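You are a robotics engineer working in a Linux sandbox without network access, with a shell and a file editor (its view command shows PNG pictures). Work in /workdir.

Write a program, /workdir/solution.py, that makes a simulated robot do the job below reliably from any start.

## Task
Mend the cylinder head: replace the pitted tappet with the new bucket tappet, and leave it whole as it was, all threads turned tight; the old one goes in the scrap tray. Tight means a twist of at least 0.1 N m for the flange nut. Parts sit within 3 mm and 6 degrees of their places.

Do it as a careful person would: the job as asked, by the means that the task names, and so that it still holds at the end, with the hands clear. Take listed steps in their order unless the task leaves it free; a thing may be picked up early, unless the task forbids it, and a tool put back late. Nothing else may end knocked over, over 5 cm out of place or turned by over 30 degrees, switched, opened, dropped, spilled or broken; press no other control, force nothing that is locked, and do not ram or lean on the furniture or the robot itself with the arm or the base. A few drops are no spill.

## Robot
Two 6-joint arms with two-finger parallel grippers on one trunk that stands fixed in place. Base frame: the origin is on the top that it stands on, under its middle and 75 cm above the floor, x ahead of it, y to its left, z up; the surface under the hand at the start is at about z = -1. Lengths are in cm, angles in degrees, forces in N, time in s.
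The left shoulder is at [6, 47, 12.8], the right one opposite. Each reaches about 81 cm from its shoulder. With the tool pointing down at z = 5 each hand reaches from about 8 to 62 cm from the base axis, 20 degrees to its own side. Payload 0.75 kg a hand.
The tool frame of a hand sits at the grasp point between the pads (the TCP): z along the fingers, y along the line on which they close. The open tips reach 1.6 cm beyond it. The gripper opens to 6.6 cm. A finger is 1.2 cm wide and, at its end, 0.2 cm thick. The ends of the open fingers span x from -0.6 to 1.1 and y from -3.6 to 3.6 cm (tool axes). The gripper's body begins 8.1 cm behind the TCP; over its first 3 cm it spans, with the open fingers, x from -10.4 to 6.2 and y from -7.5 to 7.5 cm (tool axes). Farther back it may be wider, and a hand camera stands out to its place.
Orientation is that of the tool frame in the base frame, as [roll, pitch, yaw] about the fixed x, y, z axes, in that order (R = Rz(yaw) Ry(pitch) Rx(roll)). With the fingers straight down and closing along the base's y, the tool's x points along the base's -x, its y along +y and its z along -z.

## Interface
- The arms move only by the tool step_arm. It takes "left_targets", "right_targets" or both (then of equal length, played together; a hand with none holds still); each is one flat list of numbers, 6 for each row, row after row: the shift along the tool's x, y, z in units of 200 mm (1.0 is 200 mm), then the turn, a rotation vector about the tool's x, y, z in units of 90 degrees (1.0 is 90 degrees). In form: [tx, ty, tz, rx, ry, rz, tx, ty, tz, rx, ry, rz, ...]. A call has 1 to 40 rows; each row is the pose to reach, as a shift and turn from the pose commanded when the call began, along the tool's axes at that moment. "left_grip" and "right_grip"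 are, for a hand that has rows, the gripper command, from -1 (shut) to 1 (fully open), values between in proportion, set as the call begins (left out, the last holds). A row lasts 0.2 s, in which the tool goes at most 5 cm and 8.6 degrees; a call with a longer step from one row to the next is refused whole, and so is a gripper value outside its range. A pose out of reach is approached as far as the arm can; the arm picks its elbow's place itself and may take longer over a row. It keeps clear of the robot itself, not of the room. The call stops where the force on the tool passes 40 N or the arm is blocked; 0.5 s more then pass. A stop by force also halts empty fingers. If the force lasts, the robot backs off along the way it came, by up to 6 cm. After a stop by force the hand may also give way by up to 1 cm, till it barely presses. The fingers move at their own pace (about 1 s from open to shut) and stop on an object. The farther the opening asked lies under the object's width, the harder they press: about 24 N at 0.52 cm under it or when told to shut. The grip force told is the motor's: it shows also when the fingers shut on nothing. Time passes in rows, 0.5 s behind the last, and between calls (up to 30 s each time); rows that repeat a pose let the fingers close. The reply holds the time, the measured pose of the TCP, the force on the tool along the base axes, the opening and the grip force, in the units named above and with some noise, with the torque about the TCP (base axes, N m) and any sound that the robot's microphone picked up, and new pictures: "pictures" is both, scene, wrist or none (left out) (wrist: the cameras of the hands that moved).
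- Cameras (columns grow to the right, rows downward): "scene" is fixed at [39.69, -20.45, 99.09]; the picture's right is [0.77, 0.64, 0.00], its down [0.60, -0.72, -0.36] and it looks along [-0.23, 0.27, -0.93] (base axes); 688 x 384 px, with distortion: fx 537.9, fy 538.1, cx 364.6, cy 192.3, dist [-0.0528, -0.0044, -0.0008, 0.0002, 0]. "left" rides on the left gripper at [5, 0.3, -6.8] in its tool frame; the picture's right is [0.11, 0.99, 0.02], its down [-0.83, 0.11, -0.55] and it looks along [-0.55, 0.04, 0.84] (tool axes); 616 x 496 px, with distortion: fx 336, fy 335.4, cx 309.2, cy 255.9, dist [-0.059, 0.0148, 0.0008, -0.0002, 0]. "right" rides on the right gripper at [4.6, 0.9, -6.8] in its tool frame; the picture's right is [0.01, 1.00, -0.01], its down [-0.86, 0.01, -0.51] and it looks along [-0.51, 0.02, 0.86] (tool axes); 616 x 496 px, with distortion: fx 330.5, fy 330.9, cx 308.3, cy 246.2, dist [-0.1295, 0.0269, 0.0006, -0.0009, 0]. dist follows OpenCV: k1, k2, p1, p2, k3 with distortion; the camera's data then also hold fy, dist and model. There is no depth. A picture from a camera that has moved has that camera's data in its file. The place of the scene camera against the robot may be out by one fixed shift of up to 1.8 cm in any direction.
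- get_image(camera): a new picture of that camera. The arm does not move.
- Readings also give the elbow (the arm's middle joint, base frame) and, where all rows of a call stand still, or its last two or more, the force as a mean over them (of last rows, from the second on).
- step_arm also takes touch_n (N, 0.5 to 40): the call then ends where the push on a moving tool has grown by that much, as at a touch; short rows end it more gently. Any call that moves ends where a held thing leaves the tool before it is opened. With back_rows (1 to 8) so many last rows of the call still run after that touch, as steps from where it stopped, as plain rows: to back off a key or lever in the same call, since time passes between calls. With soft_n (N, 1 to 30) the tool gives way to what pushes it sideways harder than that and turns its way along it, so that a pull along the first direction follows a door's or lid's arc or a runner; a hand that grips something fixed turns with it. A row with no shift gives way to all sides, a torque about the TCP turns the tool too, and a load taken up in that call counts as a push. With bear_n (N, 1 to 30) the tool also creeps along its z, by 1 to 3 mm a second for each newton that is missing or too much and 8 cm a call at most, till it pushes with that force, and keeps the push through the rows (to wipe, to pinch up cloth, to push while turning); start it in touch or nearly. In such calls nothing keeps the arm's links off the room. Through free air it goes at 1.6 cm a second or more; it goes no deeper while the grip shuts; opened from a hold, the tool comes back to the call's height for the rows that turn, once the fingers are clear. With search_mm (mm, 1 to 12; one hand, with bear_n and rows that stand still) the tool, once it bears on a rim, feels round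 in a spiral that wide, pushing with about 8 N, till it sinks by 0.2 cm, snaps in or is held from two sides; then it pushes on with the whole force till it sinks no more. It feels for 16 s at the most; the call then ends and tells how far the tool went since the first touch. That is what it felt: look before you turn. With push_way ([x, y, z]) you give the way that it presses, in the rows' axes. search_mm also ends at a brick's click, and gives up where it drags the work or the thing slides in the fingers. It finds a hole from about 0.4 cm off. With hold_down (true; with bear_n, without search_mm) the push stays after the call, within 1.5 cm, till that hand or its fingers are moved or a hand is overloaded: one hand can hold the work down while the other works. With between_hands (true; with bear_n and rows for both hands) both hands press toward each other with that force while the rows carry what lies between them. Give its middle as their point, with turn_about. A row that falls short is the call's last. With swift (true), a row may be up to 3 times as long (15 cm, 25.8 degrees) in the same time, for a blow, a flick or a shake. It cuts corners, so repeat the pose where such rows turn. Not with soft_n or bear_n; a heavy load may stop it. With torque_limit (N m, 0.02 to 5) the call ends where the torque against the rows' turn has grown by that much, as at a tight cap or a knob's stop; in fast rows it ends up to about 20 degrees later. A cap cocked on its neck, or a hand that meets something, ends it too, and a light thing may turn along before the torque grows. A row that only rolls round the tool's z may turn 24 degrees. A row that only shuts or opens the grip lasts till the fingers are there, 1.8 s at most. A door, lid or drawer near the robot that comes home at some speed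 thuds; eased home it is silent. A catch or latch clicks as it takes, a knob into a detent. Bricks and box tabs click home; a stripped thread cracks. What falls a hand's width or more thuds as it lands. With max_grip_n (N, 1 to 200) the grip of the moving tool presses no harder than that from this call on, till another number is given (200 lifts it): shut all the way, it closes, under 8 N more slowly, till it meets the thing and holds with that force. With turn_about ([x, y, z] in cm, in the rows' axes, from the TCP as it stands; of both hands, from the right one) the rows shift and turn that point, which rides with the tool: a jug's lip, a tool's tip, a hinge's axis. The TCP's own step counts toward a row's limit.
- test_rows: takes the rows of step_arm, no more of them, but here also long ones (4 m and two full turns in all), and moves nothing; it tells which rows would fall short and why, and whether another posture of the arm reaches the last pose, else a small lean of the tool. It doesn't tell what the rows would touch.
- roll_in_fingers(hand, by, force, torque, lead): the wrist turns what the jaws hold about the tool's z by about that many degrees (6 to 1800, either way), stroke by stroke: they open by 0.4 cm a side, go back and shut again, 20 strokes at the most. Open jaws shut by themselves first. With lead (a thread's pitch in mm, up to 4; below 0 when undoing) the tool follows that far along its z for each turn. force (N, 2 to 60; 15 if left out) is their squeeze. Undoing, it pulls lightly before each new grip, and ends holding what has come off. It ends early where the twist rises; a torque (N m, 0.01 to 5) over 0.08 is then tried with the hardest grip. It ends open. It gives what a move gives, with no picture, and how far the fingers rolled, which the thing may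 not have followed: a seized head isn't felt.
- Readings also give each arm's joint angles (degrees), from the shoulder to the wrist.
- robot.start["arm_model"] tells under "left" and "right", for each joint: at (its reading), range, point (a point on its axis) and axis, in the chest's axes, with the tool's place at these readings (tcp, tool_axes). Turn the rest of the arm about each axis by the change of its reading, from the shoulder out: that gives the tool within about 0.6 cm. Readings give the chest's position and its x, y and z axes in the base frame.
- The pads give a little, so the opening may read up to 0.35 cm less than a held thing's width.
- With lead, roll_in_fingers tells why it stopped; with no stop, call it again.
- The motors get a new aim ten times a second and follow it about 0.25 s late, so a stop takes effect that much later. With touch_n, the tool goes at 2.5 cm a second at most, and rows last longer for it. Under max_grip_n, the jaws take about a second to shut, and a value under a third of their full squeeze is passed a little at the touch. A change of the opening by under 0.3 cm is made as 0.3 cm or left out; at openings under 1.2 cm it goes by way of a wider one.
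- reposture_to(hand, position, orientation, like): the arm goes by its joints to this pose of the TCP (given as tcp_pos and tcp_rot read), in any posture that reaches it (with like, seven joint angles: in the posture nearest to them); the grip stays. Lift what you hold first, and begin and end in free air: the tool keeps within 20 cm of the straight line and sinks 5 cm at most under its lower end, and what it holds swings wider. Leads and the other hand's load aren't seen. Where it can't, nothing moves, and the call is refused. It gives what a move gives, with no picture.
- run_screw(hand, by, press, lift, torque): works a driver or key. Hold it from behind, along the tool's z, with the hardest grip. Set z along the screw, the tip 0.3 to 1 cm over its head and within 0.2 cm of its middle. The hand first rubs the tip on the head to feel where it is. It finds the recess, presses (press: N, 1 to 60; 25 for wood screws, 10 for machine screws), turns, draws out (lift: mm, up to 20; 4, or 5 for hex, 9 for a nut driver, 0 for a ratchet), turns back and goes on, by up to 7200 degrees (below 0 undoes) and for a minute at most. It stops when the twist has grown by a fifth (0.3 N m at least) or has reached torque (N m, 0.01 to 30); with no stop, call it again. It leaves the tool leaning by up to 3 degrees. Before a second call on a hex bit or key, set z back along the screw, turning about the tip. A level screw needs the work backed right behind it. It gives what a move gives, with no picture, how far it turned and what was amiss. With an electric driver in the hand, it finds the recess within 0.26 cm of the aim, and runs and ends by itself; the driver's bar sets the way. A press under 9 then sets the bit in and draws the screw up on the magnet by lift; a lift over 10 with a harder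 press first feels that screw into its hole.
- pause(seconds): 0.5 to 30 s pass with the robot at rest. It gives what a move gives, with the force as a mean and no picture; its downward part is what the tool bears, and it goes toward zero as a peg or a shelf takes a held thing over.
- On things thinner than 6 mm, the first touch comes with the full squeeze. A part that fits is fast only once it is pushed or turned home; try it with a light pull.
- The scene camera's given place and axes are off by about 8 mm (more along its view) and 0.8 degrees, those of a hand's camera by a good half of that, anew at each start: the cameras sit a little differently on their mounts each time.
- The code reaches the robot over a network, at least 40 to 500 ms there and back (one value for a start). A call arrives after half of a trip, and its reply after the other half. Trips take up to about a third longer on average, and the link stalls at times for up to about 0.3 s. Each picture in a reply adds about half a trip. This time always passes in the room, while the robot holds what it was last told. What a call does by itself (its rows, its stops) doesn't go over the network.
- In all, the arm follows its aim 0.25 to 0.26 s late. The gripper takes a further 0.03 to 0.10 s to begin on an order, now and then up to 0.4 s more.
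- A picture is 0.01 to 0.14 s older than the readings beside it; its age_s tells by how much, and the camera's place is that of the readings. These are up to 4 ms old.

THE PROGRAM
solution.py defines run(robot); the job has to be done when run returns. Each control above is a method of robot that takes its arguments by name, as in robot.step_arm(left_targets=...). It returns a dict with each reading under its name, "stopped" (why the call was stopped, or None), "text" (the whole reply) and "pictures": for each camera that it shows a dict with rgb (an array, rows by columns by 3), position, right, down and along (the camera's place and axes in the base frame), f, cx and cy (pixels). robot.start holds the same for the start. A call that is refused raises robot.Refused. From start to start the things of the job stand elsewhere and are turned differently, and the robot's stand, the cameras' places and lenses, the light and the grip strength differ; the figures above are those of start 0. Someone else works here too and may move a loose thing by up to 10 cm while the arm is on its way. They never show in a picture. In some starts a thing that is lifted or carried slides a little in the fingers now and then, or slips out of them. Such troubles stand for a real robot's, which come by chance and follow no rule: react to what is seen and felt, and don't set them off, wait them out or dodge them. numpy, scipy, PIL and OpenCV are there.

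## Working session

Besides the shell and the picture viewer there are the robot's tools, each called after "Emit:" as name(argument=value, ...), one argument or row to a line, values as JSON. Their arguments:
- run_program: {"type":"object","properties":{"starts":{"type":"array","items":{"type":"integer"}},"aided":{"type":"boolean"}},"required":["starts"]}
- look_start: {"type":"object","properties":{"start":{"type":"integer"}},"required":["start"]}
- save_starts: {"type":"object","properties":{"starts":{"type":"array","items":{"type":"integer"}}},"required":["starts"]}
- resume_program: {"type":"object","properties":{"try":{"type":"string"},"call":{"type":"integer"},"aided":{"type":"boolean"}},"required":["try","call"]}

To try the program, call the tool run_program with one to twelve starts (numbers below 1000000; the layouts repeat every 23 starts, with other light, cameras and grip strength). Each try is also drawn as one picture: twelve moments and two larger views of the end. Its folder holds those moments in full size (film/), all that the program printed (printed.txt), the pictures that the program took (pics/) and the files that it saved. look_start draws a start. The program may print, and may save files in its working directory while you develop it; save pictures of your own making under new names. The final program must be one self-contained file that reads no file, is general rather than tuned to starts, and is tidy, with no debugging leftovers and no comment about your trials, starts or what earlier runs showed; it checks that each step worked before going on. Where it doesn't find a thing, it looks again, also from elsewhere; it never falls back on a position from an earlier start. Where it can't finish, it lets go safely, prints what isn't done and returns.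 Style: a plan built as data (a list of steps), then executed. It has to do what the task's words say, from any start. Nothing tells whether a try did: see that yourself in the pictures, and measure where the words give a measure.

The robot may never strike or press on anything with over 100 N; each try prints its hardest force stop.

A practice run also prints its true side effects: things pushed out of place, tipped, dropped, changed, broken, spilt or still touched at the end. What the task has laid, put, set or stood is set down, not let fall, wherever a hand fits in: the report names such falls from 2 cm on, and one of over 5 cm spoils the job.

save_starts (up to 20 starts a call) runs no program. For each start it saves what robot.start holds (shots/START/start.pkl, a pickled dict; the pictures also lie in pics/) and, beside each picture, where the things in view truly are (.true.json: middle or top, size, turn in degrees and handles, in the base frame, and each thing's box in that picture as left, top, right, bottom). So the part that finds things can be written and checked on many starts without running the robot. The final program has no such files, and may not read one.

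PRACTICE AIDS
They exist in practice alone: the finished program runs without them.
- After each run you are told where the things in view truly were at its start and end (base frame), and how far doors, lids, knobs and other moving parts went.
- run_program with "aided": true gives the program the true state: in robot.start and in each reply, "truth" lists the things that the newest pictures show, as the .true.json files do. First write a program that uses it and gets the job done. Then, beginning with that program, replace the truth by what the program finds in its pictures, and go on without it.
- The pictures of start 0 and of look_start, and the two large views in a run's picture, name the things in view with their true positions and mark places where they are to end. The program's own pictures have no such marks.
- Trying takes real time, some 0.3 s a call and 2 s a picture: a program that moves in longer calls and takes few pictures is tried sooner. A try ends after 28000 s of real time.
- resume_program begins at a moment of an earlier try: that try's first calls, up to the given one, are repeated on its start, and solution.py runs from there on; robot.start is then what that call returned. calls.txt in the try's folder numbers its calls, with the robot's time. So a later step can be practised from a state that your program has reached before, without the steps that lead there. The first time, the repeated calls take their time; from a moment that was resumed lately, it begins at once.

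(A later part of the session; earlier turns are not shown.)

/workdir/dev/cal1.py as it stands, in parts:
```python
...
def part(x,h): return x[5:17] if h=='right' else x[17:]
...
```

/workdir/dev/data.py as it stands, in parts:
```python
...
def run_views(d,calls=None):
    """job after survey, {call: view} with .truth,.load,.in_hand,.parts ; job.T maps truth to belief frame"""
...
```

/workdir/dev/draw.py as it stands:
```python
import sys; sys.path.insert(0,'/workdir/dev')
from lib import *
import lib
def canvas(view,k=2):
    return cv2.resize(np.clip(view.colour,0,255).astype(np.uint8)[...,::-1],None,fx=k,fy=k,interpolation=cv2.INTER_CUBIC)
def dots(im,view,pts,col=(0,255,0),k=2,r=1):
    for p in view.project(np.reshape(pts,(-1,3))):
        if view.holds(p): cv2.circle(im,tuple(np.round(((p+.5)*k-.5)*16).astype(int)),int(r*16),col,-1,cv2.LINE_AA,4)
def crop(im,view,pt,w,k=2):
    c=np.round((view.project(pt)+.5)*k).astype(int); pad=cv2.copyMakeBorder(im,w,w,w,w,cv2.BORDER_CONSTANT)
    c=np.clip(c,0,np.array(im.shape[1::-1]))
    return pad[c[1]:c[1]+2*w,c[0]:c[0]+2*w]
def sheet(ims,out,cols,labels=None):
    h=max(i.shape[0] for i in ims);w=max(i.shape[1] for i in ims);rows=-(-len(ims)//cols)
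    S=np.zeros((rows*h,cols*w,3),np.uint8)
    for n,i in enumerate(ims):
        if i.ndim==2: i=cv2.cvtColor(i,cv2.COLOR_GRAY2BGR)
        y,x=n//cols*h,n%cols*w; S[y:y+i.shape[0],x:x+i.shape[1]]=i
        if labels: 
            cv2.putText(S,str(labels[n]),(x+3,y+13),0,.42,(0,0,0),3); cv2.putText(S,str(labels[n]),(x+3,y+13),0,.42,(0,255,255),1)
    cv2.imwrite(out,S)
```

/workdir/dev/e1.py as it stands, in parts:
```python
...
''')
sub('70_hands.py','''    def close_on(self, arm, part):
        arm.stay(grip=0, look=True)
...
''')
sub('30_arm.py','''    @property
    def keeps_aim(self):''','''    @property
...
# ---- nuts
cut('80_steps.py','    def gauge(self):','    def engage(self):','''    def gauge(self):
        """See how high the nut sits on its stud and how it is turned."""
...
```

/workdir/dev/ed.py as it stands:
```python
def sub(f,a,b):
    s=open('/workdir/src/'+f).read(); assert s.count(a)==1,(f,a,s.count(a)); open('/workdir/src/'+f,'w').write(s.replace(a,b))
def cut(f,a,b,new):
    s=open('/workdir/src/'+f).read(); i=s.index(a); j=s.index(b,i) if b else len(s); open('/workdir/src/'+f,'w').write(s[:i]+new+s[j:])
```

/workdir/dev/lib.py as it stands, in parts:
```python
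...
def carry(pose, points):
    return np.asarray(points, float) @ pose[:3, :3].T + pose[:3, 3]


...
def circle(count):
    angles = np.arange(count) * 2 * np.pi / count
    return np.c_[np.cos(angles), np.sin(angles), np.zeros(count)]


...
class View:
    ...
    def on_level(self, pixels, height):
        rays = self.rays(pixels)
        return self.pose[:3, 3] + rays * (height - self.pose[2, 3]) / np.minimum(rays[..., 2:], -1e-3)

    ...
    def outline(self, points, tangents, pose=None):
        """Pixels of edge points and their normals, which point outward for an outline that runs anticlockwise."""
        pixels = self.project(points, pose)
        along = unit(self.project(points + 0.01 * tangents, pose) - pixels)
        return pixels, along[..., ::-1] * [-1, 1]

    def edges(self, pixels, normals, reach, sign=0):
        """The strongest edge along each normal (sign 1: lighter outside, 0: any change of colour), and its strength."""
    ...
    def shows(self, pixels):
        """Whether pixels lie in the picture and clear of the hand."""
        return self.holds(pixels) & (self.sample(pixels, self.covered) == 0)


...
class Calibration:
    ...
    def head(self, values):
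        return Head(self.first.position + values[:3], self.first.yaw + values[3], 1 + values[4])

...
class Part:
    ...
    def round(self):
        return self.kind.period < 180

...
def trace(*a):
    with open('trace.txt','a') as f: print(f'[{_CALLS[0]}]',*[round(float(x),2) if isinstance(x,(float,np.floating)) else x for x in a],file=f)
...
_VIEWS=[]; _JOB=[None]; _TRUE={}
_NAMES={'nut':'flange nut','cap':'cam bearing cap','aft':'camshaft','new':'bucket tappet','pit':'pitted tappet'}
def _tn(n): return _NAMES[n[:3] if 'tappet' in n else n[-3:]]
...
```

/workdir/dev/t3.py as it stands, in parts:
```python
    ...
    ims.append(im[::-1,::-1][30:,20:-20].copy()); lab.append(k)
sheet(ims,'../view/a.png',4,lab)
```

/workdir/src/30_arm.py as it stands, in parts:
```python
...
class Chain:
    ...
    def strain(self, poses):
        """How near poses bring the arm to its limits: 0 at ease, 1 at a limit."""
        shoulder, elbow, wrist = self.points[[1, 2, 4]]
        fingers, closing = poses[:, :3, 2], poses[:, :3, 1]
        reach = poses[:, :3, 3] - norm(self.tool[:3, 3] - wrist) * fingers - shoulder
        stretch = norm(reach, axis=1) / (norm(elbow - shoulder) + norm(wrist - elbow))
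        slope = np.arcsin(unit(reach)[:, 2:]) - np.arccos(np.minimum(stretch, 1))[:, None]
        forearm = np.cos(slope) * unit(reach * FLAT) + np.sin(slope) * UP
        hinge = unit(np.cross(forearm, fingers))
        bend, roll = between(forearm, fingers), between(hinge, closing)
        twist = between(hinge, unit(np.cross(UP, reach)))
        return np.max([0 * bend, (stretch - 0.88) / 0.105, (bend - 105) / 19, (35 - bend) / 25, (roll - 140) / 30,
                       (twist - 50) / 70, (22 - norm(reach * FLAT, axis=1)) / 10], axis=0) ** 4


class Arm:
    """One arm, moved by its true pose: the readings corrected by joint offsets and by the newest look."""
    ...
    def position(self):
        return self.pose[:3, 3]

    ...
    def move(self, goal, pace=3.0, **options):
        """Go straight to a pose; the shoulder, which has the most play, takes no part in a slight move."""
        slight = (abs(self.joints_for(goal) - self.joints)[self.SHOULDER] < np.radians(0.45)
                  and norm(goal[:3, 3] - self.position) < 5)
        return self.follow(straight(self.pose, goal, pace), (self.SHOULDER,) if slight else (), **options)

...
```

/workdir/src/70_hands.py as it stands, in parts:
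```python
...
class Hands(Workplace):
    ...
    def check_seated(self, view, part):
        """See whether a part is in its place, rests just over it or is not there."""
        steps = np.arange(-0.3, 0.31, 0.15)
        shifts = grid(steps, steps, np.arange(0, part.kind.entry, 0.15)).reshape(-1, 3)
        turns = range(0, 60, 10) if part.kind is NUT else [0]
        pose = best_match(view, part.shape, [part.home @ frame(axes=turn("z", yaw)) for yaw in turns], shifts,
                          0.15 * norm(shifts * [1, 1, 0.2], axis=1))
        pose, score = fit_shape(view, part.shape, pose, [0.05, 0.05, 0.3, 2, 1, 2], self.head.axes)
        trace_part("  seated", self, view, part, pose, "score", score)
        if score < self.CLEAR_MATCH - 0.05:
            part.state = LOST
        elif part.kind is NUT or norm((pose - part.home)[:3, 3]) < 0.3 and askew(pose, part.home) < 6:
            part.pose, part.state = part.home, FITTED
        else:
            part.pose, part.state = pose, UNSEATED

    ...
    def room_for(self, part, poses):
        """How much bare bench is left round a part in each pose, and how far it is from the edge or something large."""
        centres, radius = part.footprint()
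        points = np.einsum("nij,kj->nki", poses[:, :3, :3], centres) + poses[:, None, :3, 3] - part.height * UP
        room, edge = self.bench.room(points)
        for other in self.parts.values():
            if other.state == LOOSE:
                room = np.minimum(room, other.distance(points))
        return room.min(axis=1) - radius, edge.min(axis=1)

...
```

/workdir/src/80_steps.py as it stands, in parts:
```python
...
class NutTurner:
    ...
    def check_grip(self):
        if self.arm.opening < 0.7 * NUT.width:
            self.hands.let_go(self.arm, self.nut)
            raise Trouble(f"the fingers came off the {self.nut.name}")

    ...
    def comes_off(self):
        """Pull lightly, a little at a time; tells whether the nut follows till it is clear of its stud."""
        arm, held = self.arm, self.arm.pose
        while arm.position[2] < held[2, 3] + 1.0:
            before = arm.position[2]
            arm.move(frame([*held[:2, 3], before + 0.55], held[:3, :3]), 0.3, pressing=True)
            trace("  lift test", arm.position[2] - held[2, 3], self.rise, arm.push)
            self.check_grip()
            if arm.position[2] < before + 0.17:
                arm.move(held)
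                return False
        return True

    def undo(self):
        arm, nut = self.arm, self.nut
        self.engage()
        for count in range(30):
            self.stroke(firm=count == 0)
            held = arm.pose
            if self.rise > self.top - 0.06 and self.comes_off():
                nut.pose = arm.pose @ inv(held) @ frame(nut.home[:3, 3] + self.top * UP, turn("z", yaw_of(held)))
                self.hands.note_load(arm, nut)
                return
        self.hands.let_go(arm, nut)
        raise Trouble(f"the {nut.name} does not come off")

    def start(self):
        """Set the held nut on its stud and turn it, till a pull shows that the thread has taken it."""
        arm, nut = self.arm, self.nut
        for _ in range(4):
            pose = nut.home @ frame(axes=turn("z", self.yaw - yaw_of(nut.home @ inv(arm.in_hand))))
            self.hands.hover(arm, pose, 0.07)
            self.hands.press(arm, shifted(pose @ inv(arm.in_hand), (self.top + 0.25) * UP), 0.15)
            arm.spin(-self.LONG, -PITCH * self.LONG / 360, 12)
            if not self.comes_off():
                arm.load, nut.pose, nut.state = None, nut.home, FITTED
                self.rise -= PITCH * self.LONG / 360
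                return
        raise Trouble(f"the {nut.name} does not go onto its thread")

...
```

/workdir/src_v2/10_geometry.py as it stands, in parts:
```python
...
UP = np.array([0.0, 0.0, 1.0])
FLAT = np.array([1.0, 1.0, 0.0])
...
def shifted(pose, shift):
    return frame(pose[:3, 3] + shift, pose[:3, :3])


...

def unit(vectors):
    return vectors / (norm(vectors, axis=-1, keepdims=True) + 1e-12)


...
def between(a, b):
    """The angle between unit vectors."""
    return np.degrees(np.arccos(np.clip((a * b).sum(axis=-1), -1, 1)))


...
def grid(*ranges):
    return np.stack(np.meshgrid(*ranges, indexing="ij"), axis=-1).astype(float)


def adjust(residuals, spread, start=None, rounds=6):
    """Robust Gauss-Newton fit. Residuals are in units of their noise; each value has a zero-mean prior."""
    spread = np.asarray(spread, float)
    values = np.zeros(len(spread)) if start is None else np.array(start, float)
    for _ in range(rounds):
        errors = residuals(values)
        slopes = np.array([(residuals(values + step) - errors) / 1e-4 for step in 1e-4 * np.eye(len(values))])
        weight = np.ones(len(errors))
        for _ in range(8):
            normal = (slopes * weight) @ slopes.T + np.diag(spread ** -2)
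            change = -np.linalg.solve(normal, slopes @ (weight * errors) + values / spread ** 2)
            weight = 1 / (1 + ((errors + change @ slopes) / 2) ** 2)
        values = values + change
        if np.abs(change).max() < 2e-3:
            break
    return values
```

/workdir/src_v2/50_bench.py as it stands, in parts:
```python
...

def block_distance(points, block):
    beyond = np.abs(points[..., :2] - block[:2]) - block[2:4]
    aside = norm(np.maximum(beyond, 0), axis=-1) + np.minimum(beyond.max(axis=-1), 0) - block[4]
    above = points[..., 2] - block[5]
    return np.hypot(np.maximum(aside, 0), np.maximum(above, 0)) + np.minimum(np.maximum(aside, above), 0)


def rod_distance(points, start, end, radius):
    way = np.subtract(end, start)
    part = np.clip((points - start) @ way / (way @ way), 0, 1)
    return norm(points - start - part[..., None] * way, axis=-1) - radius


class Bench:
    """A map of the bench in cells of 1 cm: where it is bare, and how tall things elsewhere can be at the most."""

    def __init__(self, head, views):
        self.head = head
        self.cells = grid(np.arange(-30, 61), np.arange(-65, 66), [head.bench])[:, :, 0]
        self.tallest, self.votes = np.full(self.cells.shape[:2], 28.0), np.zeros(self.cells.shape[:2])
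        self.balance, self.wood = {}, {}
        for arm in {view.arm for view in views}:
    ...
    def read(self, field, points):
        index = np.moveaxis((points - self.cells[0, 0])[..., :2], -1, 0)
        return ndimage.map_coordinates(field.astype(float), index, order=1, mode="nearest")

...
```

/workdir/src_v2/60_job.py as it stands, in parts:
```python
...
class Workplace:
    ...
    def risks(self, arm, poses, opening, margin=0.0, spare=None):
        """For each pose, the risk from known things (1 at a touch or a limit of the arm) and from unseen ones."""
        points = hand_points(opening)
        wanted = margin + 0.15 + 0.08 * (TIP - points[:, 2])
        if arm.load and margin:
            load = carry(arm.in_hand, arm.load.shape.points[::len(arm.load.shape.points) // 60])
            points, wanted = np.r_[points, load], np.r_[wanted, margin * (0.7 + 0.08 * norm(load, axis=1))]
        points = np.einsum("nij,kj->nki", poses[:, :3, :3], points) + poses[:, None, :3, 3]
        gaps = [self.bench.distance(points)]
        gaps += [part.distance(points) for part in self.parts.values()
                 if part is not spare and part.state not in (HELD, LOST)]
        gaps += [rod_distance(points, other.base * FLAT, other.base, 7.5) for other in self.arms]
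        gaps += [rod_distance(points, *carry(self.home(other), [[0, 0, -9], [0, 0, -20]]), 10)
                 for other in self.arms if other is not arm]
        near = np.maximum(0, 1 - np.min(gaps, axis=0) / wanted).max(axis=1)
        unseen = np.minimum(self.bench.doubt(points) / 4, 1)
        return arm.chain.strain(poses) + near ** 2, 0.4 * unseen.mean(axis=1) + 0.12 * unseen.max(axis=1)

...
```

View /workdir/view/a.png

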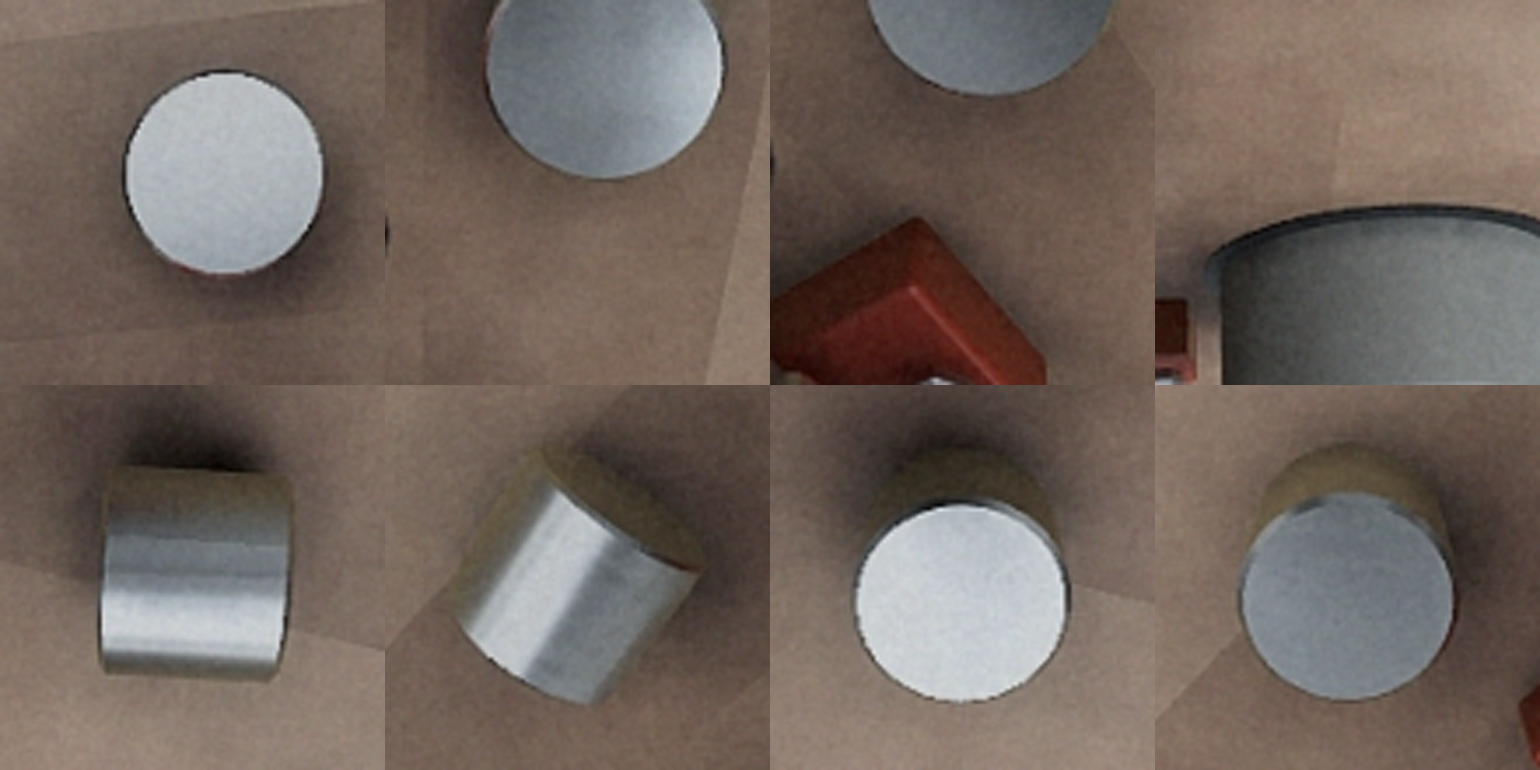

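```bash
cd /workdir && cp -r src src_v3
cd dev && python3 - <<'E'
from ed import *
sub('30_arm.py','''        twist = between(hinge, unit(np.cross(UP, reach)))
        return np.max([0 * bend, (stretch - 0.88) / 0.105, (bend - 105) / 19, (35 - bend) / 25, (roll - 140) / 30,
                       (twist - 50) / 70, (22 - norm(reach * FLAT, axis=1)) / 10], axis=0) ** 4
''','''        twist = between(hinge, unit(np.cross(UP, reach)))
        body = carry_each(poses, grid([-4.3, 4.3], [-7.5, 0, 7.5], [-7]).reshape(-1, 3))
        gap = rod_distance(body, shoulder * FLAT, shoulder - 2 * UP, 9.0).min(axis=1)
        return np.max([0 * bend, (stretch - 0.88) / 0.105, (bend - 105) / 19, (35 - bend) / 25, (roll - 140) / 30,
                       (twist - 50) / 70, (22 - norm(reach * FLAT, axis=1)) / 10, 1 - gap / 2.5], axis=0) ** 4
''')
sub('10_geometry.py','''def unit(vectors):''','''def carry_each(poses, points):
    return np.einsum("nij,kj->nki", poses[:, :3, :3], points) + poses[:, None, :3, 3]


def unit(vectors):''')
sub('60_job.py','''np.einsum("nij,kj->nki", poses[:, :3, :3], points) + poses[:, None, :3, 3]''','carry_each(poses, points)')
sub('70_hands.py','''np.einsum("nij,kj->nki", poses[:, :3, :3], centres) + poses[:, None, :3, 3]''','carry_each(poses, centres)')
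s=open('/workdir/src/50_bench.py').read(); i=s.index('def block_distance'); j=s.index('class Bench'); blk=s[i:j]
open('/workdir/src/50_bench.py','w').write(s[:i]+s[j:])
sub('10_geometry.py','def adjust(',blk+'def adjust(')
cut('80_steps.py','        while arm.position[2] < held[2, 3] + 1.0:','    def undo','''        for aim in np.arange(0.45, 2.0, 0.45):
            arm.move(shifted(held, aim * UP), 0.3, pressing=True)
            risen = arm.position[2] - held[2, 3]
            trace("  lift test", aim, risen, self.rise, arm.push)
            self.check_grip()
            if risen > 1.0:
                return True
            if aim - risen > (0.25 if arm.push < -12 else 0.9):
                break
        arm.move(held)
        return False

''')
sub('80_steps.py','''        for _ in range(4):
            pose = nut.home''','''        for attempt in range(7):
            pose = nut.home''')
sub('80_steps.py','''(self.top + 0.25) * UP), 0.15)
''','''(self.top + 0.25) * UP), 0.15)
            if norm((nut.pose - pose)[:2, 3]) > 0.11 + 0.03 * attempt:
                continue
''')
sub('70_hands.py','''0.15 * norm(shifts * [1, 1, 0.2], axis=1))''','''norm(shifts * (FLAT * (0.5 if part.round else 0.15) + 0.03 * UP), axis=1))''')
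E
cd /workdir; dev/build.sh; grep -h -A2 "hover .* nut" runs/022_start*/trace.txt | grep -v hover | cut -c1-90 | paste - - - | head -50
```

```text
[450]   press [-0.02  0.02 -0.03] [ 1.7 14.1  9.3] None	[452]   lift test 0.11 0.73 -18.1	--
[525]   press [ 0.03  0.04 -0.13] [ 3.7 16.8  8. ] None	[527]   lift test 0.01 0.73 -15.2	--
[598]   press [-0.03 -0.01 -0.15] [ 0.4 -1.2 11.2] None	[600]   lift test 0.01 0.73 -12.3	--
[671]   press [ 0.04  0.01 -0.46] [ 0.5  2.1 20.9] None	[673]   lift test 0.01 0.73 -5.1	--
[381]   press [ 0.03  0.02 -0.27] [ 3.3 13.9  8.4] None	[383]   lift test 0.12 0.75 -21.6	--
[447]   press [ 0.04  0.05 -0.16] [2.  8.4 8.5] None	[449]   lift test 0.01 0.75 -16.2	--
[508]   press [ 0.    0.12 -0.19] [ 3.1 -9.5 17.8] None	[510]   lift test -0.0 0.75 -7.9	--
[574]   press [-0.04  0.03 -0.21] [-0.1 -7.2 14.2] None	[576]   lift test -0.0 0.75 -8.7	--
[416]   press [ 0.06  0.01 -0.19] [-1.  -2.8  9.1] None	[418]   lift test 0.02 0.71 -12.3	--
[480]   press [ 0.04  0.04 -0.39] [ 2.   2.4 16.5] None	[482]   lift test 0.01 0.71 -7.1	--
[547]   press [-0.03 -0.07 -0.13] [  1.3 -11.4   3. ] None	[549]   lift test 0.26 0.71 -14.9	--
[575]   press [-0.05 -0.05 -0.23] [  3.  -13.6   5.5] None	[577]   lift test 0.02 0.57 -19.4	--
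[650]   press [-0.04 -0.01 -0.21] [  1.  -11.1   6.7] None	[652]   lift test 0.0 0.71 -16.2	--
[369]   press [-0.01 -0.01 -0.3 ] [-0.8  7.9 16. ] None	[371]   lift test 0.0 0.74 -12.3	--
[428]   press [-0.05  0.05 -0.05] [ 4.2 17.8 12.1] None	[430]   lift test 0.6 0.74 -8.1	--
[434]   press [ 0.01  0.   -0.31] [ 3.2 18.6  9.2] None	[436]   lift test 0.01 0.74 -25.2	--
[498]   press [-0.01 -0.03 -0.25] [ 0.5 13.8  9. ] None	[500]   lift test 0.01 0.74 -24.4	--
[550]   press [ 0.01 -0.04 -0.32] [1.6 2.7 8.7] None	[552]   lift test 0.01 0.74 -18.4	--
[390]   press [-0.04 -0.01 -0.27] [0.  3.2 5.6] None	[392]   lift test 0.01 0.73 -16.5	--
[450]   press [ 0.02  0.03 -0.3 ] [ 2.1 10.   3.2] None	[452]   lift test 0.4 0.73 -6.9	--
[457]   press [-0.   -0.03 -0.4 ] [ 1.6  6.6 12.8] None	[459]   lift test 0.01 0.73 -16.0	--
[510]   press [-0.01 -0.05 -0.4 ] [1.1 5.7 9.4] None	[512]   lift test -0.0 0.73 -6.2	--
[565]   press [ 0.01  0.02 -0.42] [ 1.4  7.  11.4] None	[567]   lift test 0.01 0.73 -8.0	--
[476]   press [-0.05 -0.07 -0.16] [ 2.9 13.9  9.9] None	[478]   lift test 0.02 0.74 -20.6	--
[553]   press [-0.05 -0.06 -0.19] [ 4.2 11.2  3.5] None	[555]   lift test 0.13 0.74 -19.9	--
[631]   press [-0.01 -0.04 -0.12] [ 2.6 11.5  9. ] None	[633]   lift test 0.02 0.74 -18.5	--
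[708]   press [ 0.05  0.05 -0.18] [ 0.4 -0.9  9.4] None	[710]   lift test 0.01 0.74 -11.5	--
[405]   press [ 0.01  0.02 -0.3 ] [ 3.   3.6 17.2] None	[407]   lift test -0.0 0.74 -10.5	--
[463]   press [-0.06 -0.   -0.24] [ 0.7  7.2 15.3] None	[465]   lift test 0.0 0.74 -10.1	--
[525]   press [ 0.02  0.   -0.26] [  2.1 -11.7  12.9] None	[527]   lift test 0.0 0.74 -6.1	--
[583]   press [-0.02 -0.08 -0.23] [ 0.6 -6.6 12.3] None	[585]   lift test 0.0 0.74 -12.0	--
[466]   press [-0.05 -0.03 -0.23] [ 2.7 12.9 14.9] None	[468]   lift test -0.0 0.69 -9.1	--
[536]   press [ 0.02  0.07 -0.22] [1.1 7.2 9.1] None	[538]   lift test 0.01 0.69 -9.9	--
[606]   press [ 0.01  0.04 -0.22] [-0.7  2.8 16.6] None	[608]   lift test -0.02 0.69 -9.6	--
[676]   press [-0.06 -0.08 -0.19] [ 3.7 13.1  7.4] None	[678]   lift test 0.21 0.69 -18.3	--
[364]   press [-0.02 -0.08 -0.32] [ 2.4 15.4  8. ] None	[366]   lift test -0.0 0.74 -11.7	--
[420]   press [ 0.04 -0.1  -0.36] [ 2.1  8.1 14.4] None	[422]   lift test 0.02 0.74 -14.2	--
[470]   press [-0.03  0.15 -0.06] [ 1.6  9.7 10.2] None	[472]   lift test 0.37 0.74 -6.2	--
[477]   press [ 0.06  0.02 -0.34] [1.2 4.8 6.1] None	[479]   lift test 0.01 0.74 -17.7	--
[525]   press [ 0.03  0.1  -0.15] [4.6 9.3 7.8] None	[527]   lift test 0.14 0.74 -18.0	--
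[432]   press [ 0.02  0.02 -0.13] [ 0.7 -9.6 17.2] None	[434]   lift test 0.0 0.7 -9.2	--
[513]   press [-0.04 -0.07 -0.22] [ 0.1 -5.  11.7] None	[515]   lift test 0.01 0.7 -13.7	--
[590]   press [ 0.01 -0.02 -0.3 ] [ 0.1  5.4 11.3] None	[592]   lift test 0.01 0.7 -14.6	--
[662]   press [ 0.05  0.02 -0.29] [ 0.7  2.3 15.7] None	[664]   lift test 0.0 0.7 -7.1	--
[381]   press [-0.01 -0.   -0.15] [ 1.9 12.4  9.2] None	[383]   lift test 0.47 0.7 -6.9	--
[393]   press [-0.06  0.12 -0.07] [ 1.8 10.8 12.8] None	[395]   lift test 0.31 0.7 -6.2	--
[400]   press [ 0.04 -0.01 -0.3 ] [ 1.6 12.3 14.1] None	[402]   lift test 0.01 0.7 -15.7	--
[453]   press [ 0.09  0.17 -0.18] [ 1.1 11.5 16.6] None	[455]   lift test 0.19 0.7 -5.8	
```

```bash
cd /workdir/dev && cat > face.py <<'E'
from data import *
def face(v,c,s):
    ring=circle(36); r=1.36*s
    for reach in (8,4,4,3):
        pix,n=v.outline(c+r*ring,np.cross(UP,ring)); e,st=v.edges(pix,n,reach,-1)
        sp=norm(v.on_level(e,c[2])-c,axis=1); ok=v.shows(pix)&(st>5)
        if ok.sum()<8: return None,c
        f=np.linalg.lstsq((ring+UP)[ok],sp[ok],rcond=None)[0]; c=c+f*FLAT; r=f[2]
    return (round(r/s,3),round(np.median(sp[ok])/s,3),round(sp[ok].std(),3),int(ok.sum())),c
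ims=[];lab=[]
for d in ['023_start14']+[f'022_start{k}' for k in (12,13,14,15,16,18,19,20)]:
    calls=[int(l[1:l.index(']')]) for l in open(f'../runs/{d}/trace.txt') if 'sight new' in l]+([77,78,80] if d[2]=='3' else [])
    job,V=run_views(d,calls)
    for c,v in V.items():
        t=[x for x in v.truth if x['name']=='bucket tappet' and x['centre'][2]<4]
        if not t: continue
        p=carry(job.T,t[0]['centre']); p[2]=job.head.bench+2.53*job.head.size
        r,p=face(v,p,job.head.size); print(d,c,t[0].get('tilt'),round(norm(v.pose[:3,3]-p),1),r)
        if d[2]=='3' or len(ims)<18: ims.append(cv2.resize(crop(canvas(v,3),v,p,int(3*330*2/norm(v.pose[:3,3]-p)),3),(300,300))); lab.append(f'{d} {c} {t[0].get("tilt")}')
sheet(ims,'../view/a.png',6,lab)
E
python3 face.py
```

```text
023_start14 30 0 14.8 (1.368, 1.368, 0.005, 36)
023_start14 32 0 12.3 (1.379, 1.377, 0.03, 36)
023_start14 33 0 10.1 (1.392, 1.401, 0.023, 36)
023_start14 43 0 11.7 (1.397, 1.403, 0.027, 28)
023_start14 77 180 23.8 (1.371, 1.369, 0.028, 36)
023_start14 78 180 13.7 (1.358, 1.357, 0.02, 36)
023_start14 80 180 13.6 (1.371, 1.368, 0.036, 36)
022_start12 29 0 14.1 (1.386, 1.387, 0.029, 36)
022_start12 298 0 12.3 (1.414, 1.418, 0.03, 35)
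022_start12 299 0 10.4 (1.425, 1.426, 0.021, 27)
022_start14 30 0 14.9 (1.373, 1.372, 0.006, 36)
022_start14 279 0 11.9 (1.391, 1.393, 0.033, 36)
022_start14 280 0 10.0 (1.395, 1.406, 0.03, 36)
022_start15 29 0 14.0 (1.377, 1.378, 0.007, 36)
022_start15 290 0 11.3 (1.416, 1.423, 0.033, 36)
022_start15 291 0 10.0 (1.422, 1.433, 0.031, 36)
022_start15 301 0 11.6 (1.406, 1.401, 0.032, 36)
022_start15 302 0 11.8 (1.406, 1.413, 0.037, 29)
022_start15 303 0 9.9 (1.416, 1.419, 0.024, 26)
022_start16 30 0 14.8 (1.378, 1.378, 0.006, 36)
022_start16 368 0 12.4 (1.381, 1.382, 0.021, 32)
022_start16 369 0 10.2 (1.403, 1.405, 0.015, 20)
022_start18 29 0 14.6 (1.383, 1.383, 0.005, 36)
022_start18 325 0 11.4 (1.406, 1.412, 0.027, 30)
022_start18 326 0 9.1 (1.417, 1.421, 0.018, 29)
022_start19 30 0 14.3 (1.37, 1.37, 0.004, 36)
022_start19 364 0 12.3 (1.372, 1.368, 0.018, 35)
022_start19 365 0 10.2 (1.394, 1.397, 0.024, 27)
022_start20 30 0 15.0 (1.402, 1.401, 0.006, 36)
022_start20 279 0 12.4 (1.425, 1.425, 0.028, 35)
022_start20 280 0 10.3 (1.426, 1.425, 0.031, 28)
```

View /workdir/view/a.png

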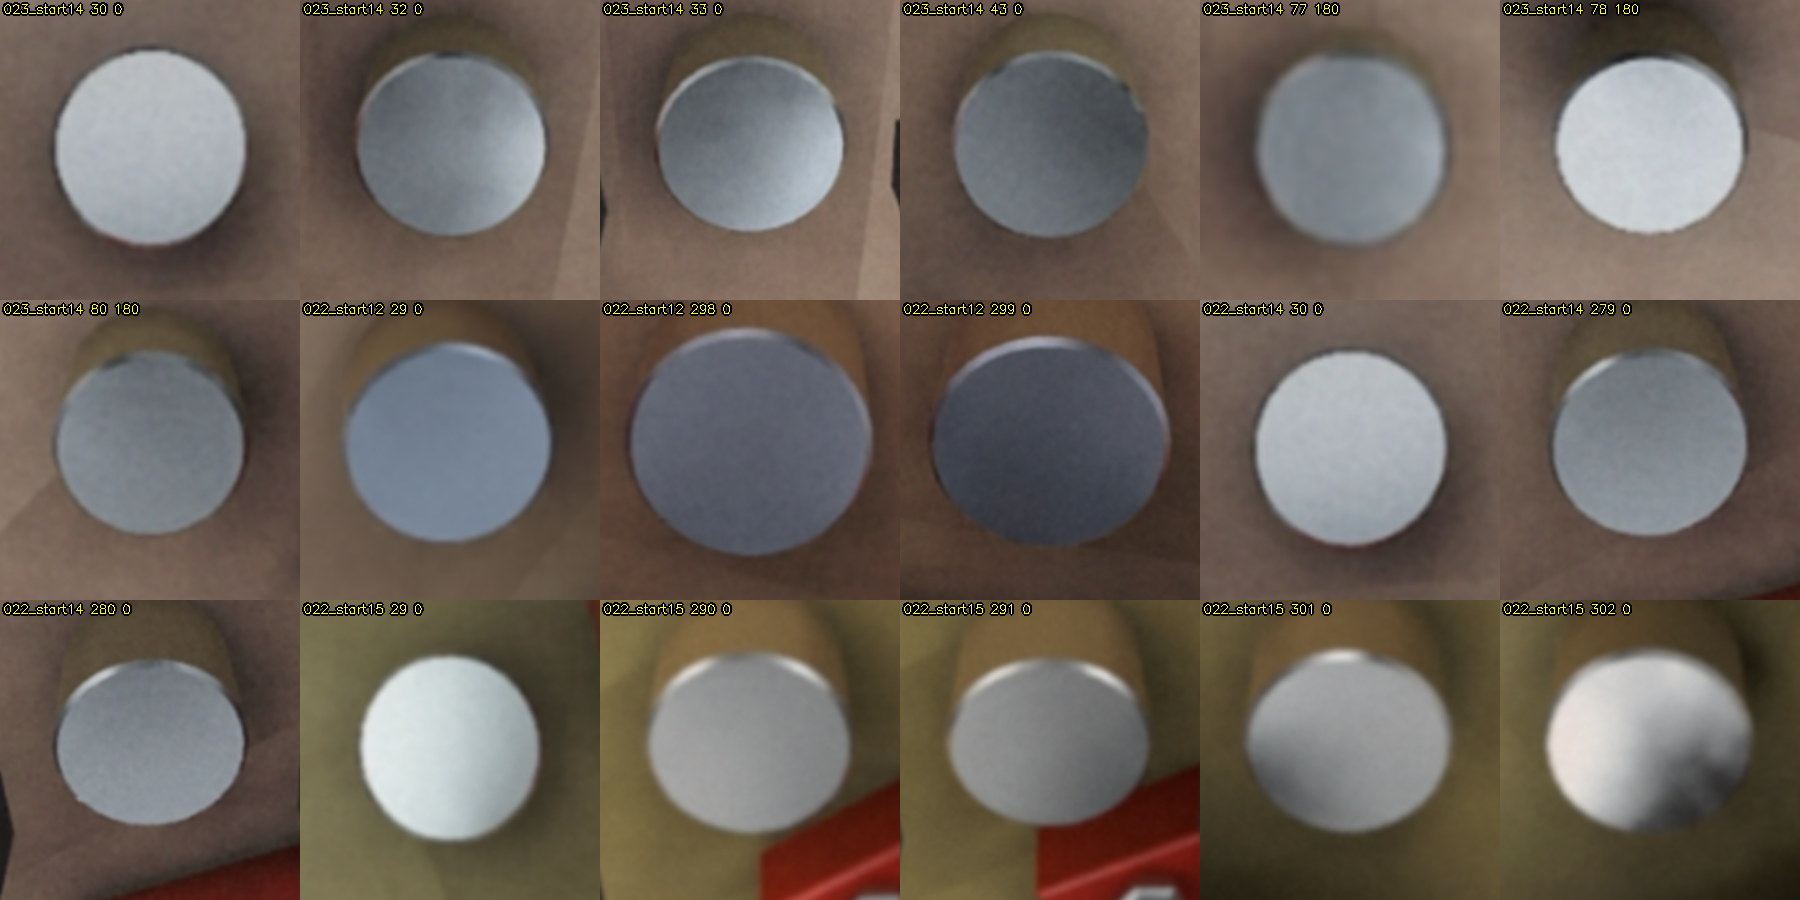

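```bash
cd /workdir/dev && python3 - <<'E'
from data import *
import subprocess
# where the cap of run 021 start 0 lay upside down
print(subprocess.getoutput("grep -n -B6 -A14 'slipped' ../runs/021_start0/trace.txt | cut -c1-170 | head -60"))
print(subprocess.getoutput("grep -B3 -A3 'TROUBLE' ../runs/022_start22/trace.txt | cut -c1-170 | tail -20"))
E
```

```text
160-[261]   look right [2 3 5] [-0.02  0.02  0.04  0.04  0.09 -0.07]
161-[261]   hold first bearing cap home [ 0.01  0.   -0.  ] tilt 0.5 ERR [ 0.05  0.01 -0.04] 0 ttilt 0 score 0.6 slid [-0.01 -0.01  0.  ] [-0.52  0.06 -0.48]
162-[262]   look right [2 3 5 7] [-0.03  0.02  0.03  0.02  0.07 -0.06]
163-[262]   hold first bearing cap home [ 0.06 -0.06  3.79] tilt 1.0 ERR [-0.01  0.05 -0.03] 0 ttilt 0 score 0.77 slid [0.02 0.   0.02] [ 0.12 -0.87  0.24]
164-[262]  free_place first bearing cap [ -2.   -29.     0.62] 92.37 room 3.93 cost 0.17
165-[262]   route right [ -2.02 -28.65   6.84] 92.13 cost 0.07 top 17.84 20
166:[263] TROUBLE the first bearing cap slipped out of the fingers
167-[263] STEP take the first bearing cap off and lay it aside
168-[263]   route right [ -0.28 -28.33  19.51] 100.0 cost 0.0 top 19.51 7
169-[264]   candidate first bearing cap 0.31 [ -1.14 -21.37   0.62]
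170-[264]   candidate first bearing cap 0.05 [ -9.54 -14.17   0.62]
171-[264]   candidate first bearing cap 0.04 [ -9.54 -18.97   0.62]
172-[264]   route right [ -0.12 -19.39   8.3 ] 100.0 cost 0.0 top 18.81 9
173-[265]   sight first bearing cap at [ -1.09 -21.38  -0.22] tilt 0.0 ERR [0.   0.16 0.02] 180 ttilt 180 score 0.85 moved [ 0.05 -0.01  0.01]
174-[265] STEP take the second bearing cap off and lay it aside
175-[265]  take_out second bearing cap right cost 0.0 yaw 92.0 lean 0.0
176-[265]   route right [12.59 -0.11 16.03] 92.0 cost 0.08 top 16.48 21
177-[266]   look right [6 7] [-0.09  0.03 -0.02  0.02 -0.03 -0.05]
178-[270]   look right [6 7] [-0.08  0.03 -0.02  0.03 -0.02 -0.05]
179-[270]   look right [6 7] [-0.08  0.03 -0.02  0.03 -0.02 -0.05]
180-[270]   hold second bearing cap home [-0.05  0.02 -0.03] tilt 1.0 ERR [-0.03 -0.01 -0.02] 1 ttilt 0 score 0.55 slid [0.05 0.   0.03] [ 0.41 -0.94 -0.43]
--
256-[332]   hold camshaft at [26.61  3.4   5.76] tilt 21.4 ERR [-0.23  0.13 -0.05] -1 ttilt 24 score 0.58 slid [-0.08  0.    0.43] [-2.19 21.76 -0.38]
257-[332]  free_place camshaft [26.   -1.    0.49] 90.65 room 3.03 cost 0.35
258-[332]   route right [26.06 -0.97  7.85] -89.21 cost 0.12 top 10.45 13
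259-[333]   hold camshaft at [25.95 -1.67  6.03] tilt 22.6 ERR [-0.06  0.08 -0.03] -2 ttilt 24 score 0.57 slid [0.44 0.01 0.44] [-3.18 21.85  0.23]
260-[333]  free_place camshaft [28.   -5.    0.49] 103.84 room 2.78 cost 0.5
261-[333]   route right [28.1  -4.7   8.29] -76.26 cost 0.17 top 11.24 13
262:[334] TROUBLE the camshaft slipped out of the fingers
263-[334] STEP put the camshaft back
264-[334]   route right [ 24.05 -11.03  19.16] -80.0 cost 0.0 top 19.16 10
265-[335]   route right [31.95 -6.96 19.16] -160.0 cost 0.0 top 19.96 55
266-[337]   route right [ 24. -36.  28.] 0.0 cost 0.01 top 28.0 41
267-[339]   route left [25.19  5.6  18.58] -40.0 cost 0.0 top 28.16 17
268-[340]   route left [24. 36. 28.] 0.0 cost 0.0 top 28.0 17
269-[341]   route right [ 25.19 -19.15  19.26] 0.0 cost 0.0 top 28.05 11
270-[342]   route right [ 24. -36.  28.] 0.0 cost 0.0 top 28.0 11
271-[343]   route left [24.31 17.01 18.97] -40.0 cost 0.0 top 27.61 13
272-[344]   route left [ 7.34  9.98 18.97] -40.0 cost 0.0 top 18.97 11
273-[345]   look left [0 4 5 6 7] [ 0.02  0.05  0.02 -0.05 -0.06  0.03]
274-[345]   route left [24. 36. 28.] 0.0 cost 0.0 top 28.0 18
275-[346]   route right [ 4.59 -8.69 19.16] 0.0 cost 0.0 top 27.74 19
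276-[347]   route right [ 11.62 -25.66  19.16] 0.0 cost 0.0 top 19.16 11
[501]   route right [ 31.44 -22.3    6.28] -100.0 cost 0.16 top 6.28 11
[502]   sight second nut at [ 34.52 -19.08  -0.18] tilt 0.0 ERR [14.93 -2.28  5.35] 22 ttilt 0 score 0.27 moved [0.76 0.72 0.  ]
[502] TROUBLE the second nut was not found
[502] STEP screw the second nut on
[502]   route right [11.9  -3.85 19.4 ] -140.0 cost 0.32 top 19.4 64
[504]   look right [0 1 2 3] [-0.01 -0.01 -0.01  0.02  0.   -0.01]
--
[530]   route left [24. 36. 28.] 0.0 cost 0.03 top 28.0 51
[532]   route right [  1.26 -22.72  18.1 ] 0.0 cost 0.0 top 27.62 15
[533]   route right [ 25.29 -22.72  16.94] 0.0 cost 0.0 top 18.06 14
[534] TROUBLE the second nut was not found
[534] STEP screw the second nut on
[534]   route right [16.29 -6.69 19.4 ] -40.0 cost 0.03 top 21.56 19
[535]   look right [0 1 3 5 6] [-0.04  0.01  0.    0.03  0.04 -0.12]
--
[562]   route left [24. 36. 28.] 0.0 cost 0.03 top 28.0 51
[564]   route right [  1.26 -22.72  18.1 ] 0.0 cost 0.0 top 27.78 15
[565]   route right [ 25.29 -22.72  16.94] 0.0 cost 0.0 top 17.59 14
[566] TROUBLE the second nut was not found
[566] END cpu 108.39
```

```bash
cd /workdir/dev && python3 - <<'E'
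from data import *
ims=[]
job,V=run_views('021_start0',[262,265])
for c,v in V.items():
    t=[x for x in v.truth if 'cap' in x['name']]; p=min((carry(job.T,x['centre']) for x in t),key=lambda p:norm(p-v.tool[:3,3]))
    ims.append(crop(canvas(v,2),v,p,260,2))
calls=[int(l[1:l.index(']')]) for l in open('../runs/021_start0/trace.txt') if 'sight first bearing' in l or 'sight second bearing' in l]
job,V=run_views('021_start0',calls[1:5])
for c,v in V.items():
    t=[x for x in v.truth if 'cap' in x['name']]; p=min((carry(job.T,x['centre']) for x in t),key=lambda p:norm(p-v.tool[:3,3]))
    ims.append(crop(canvas(v,2),v,p,260,2))
sheet(ims,'../view/a.png',3)
E
```

```text
(no output)
```

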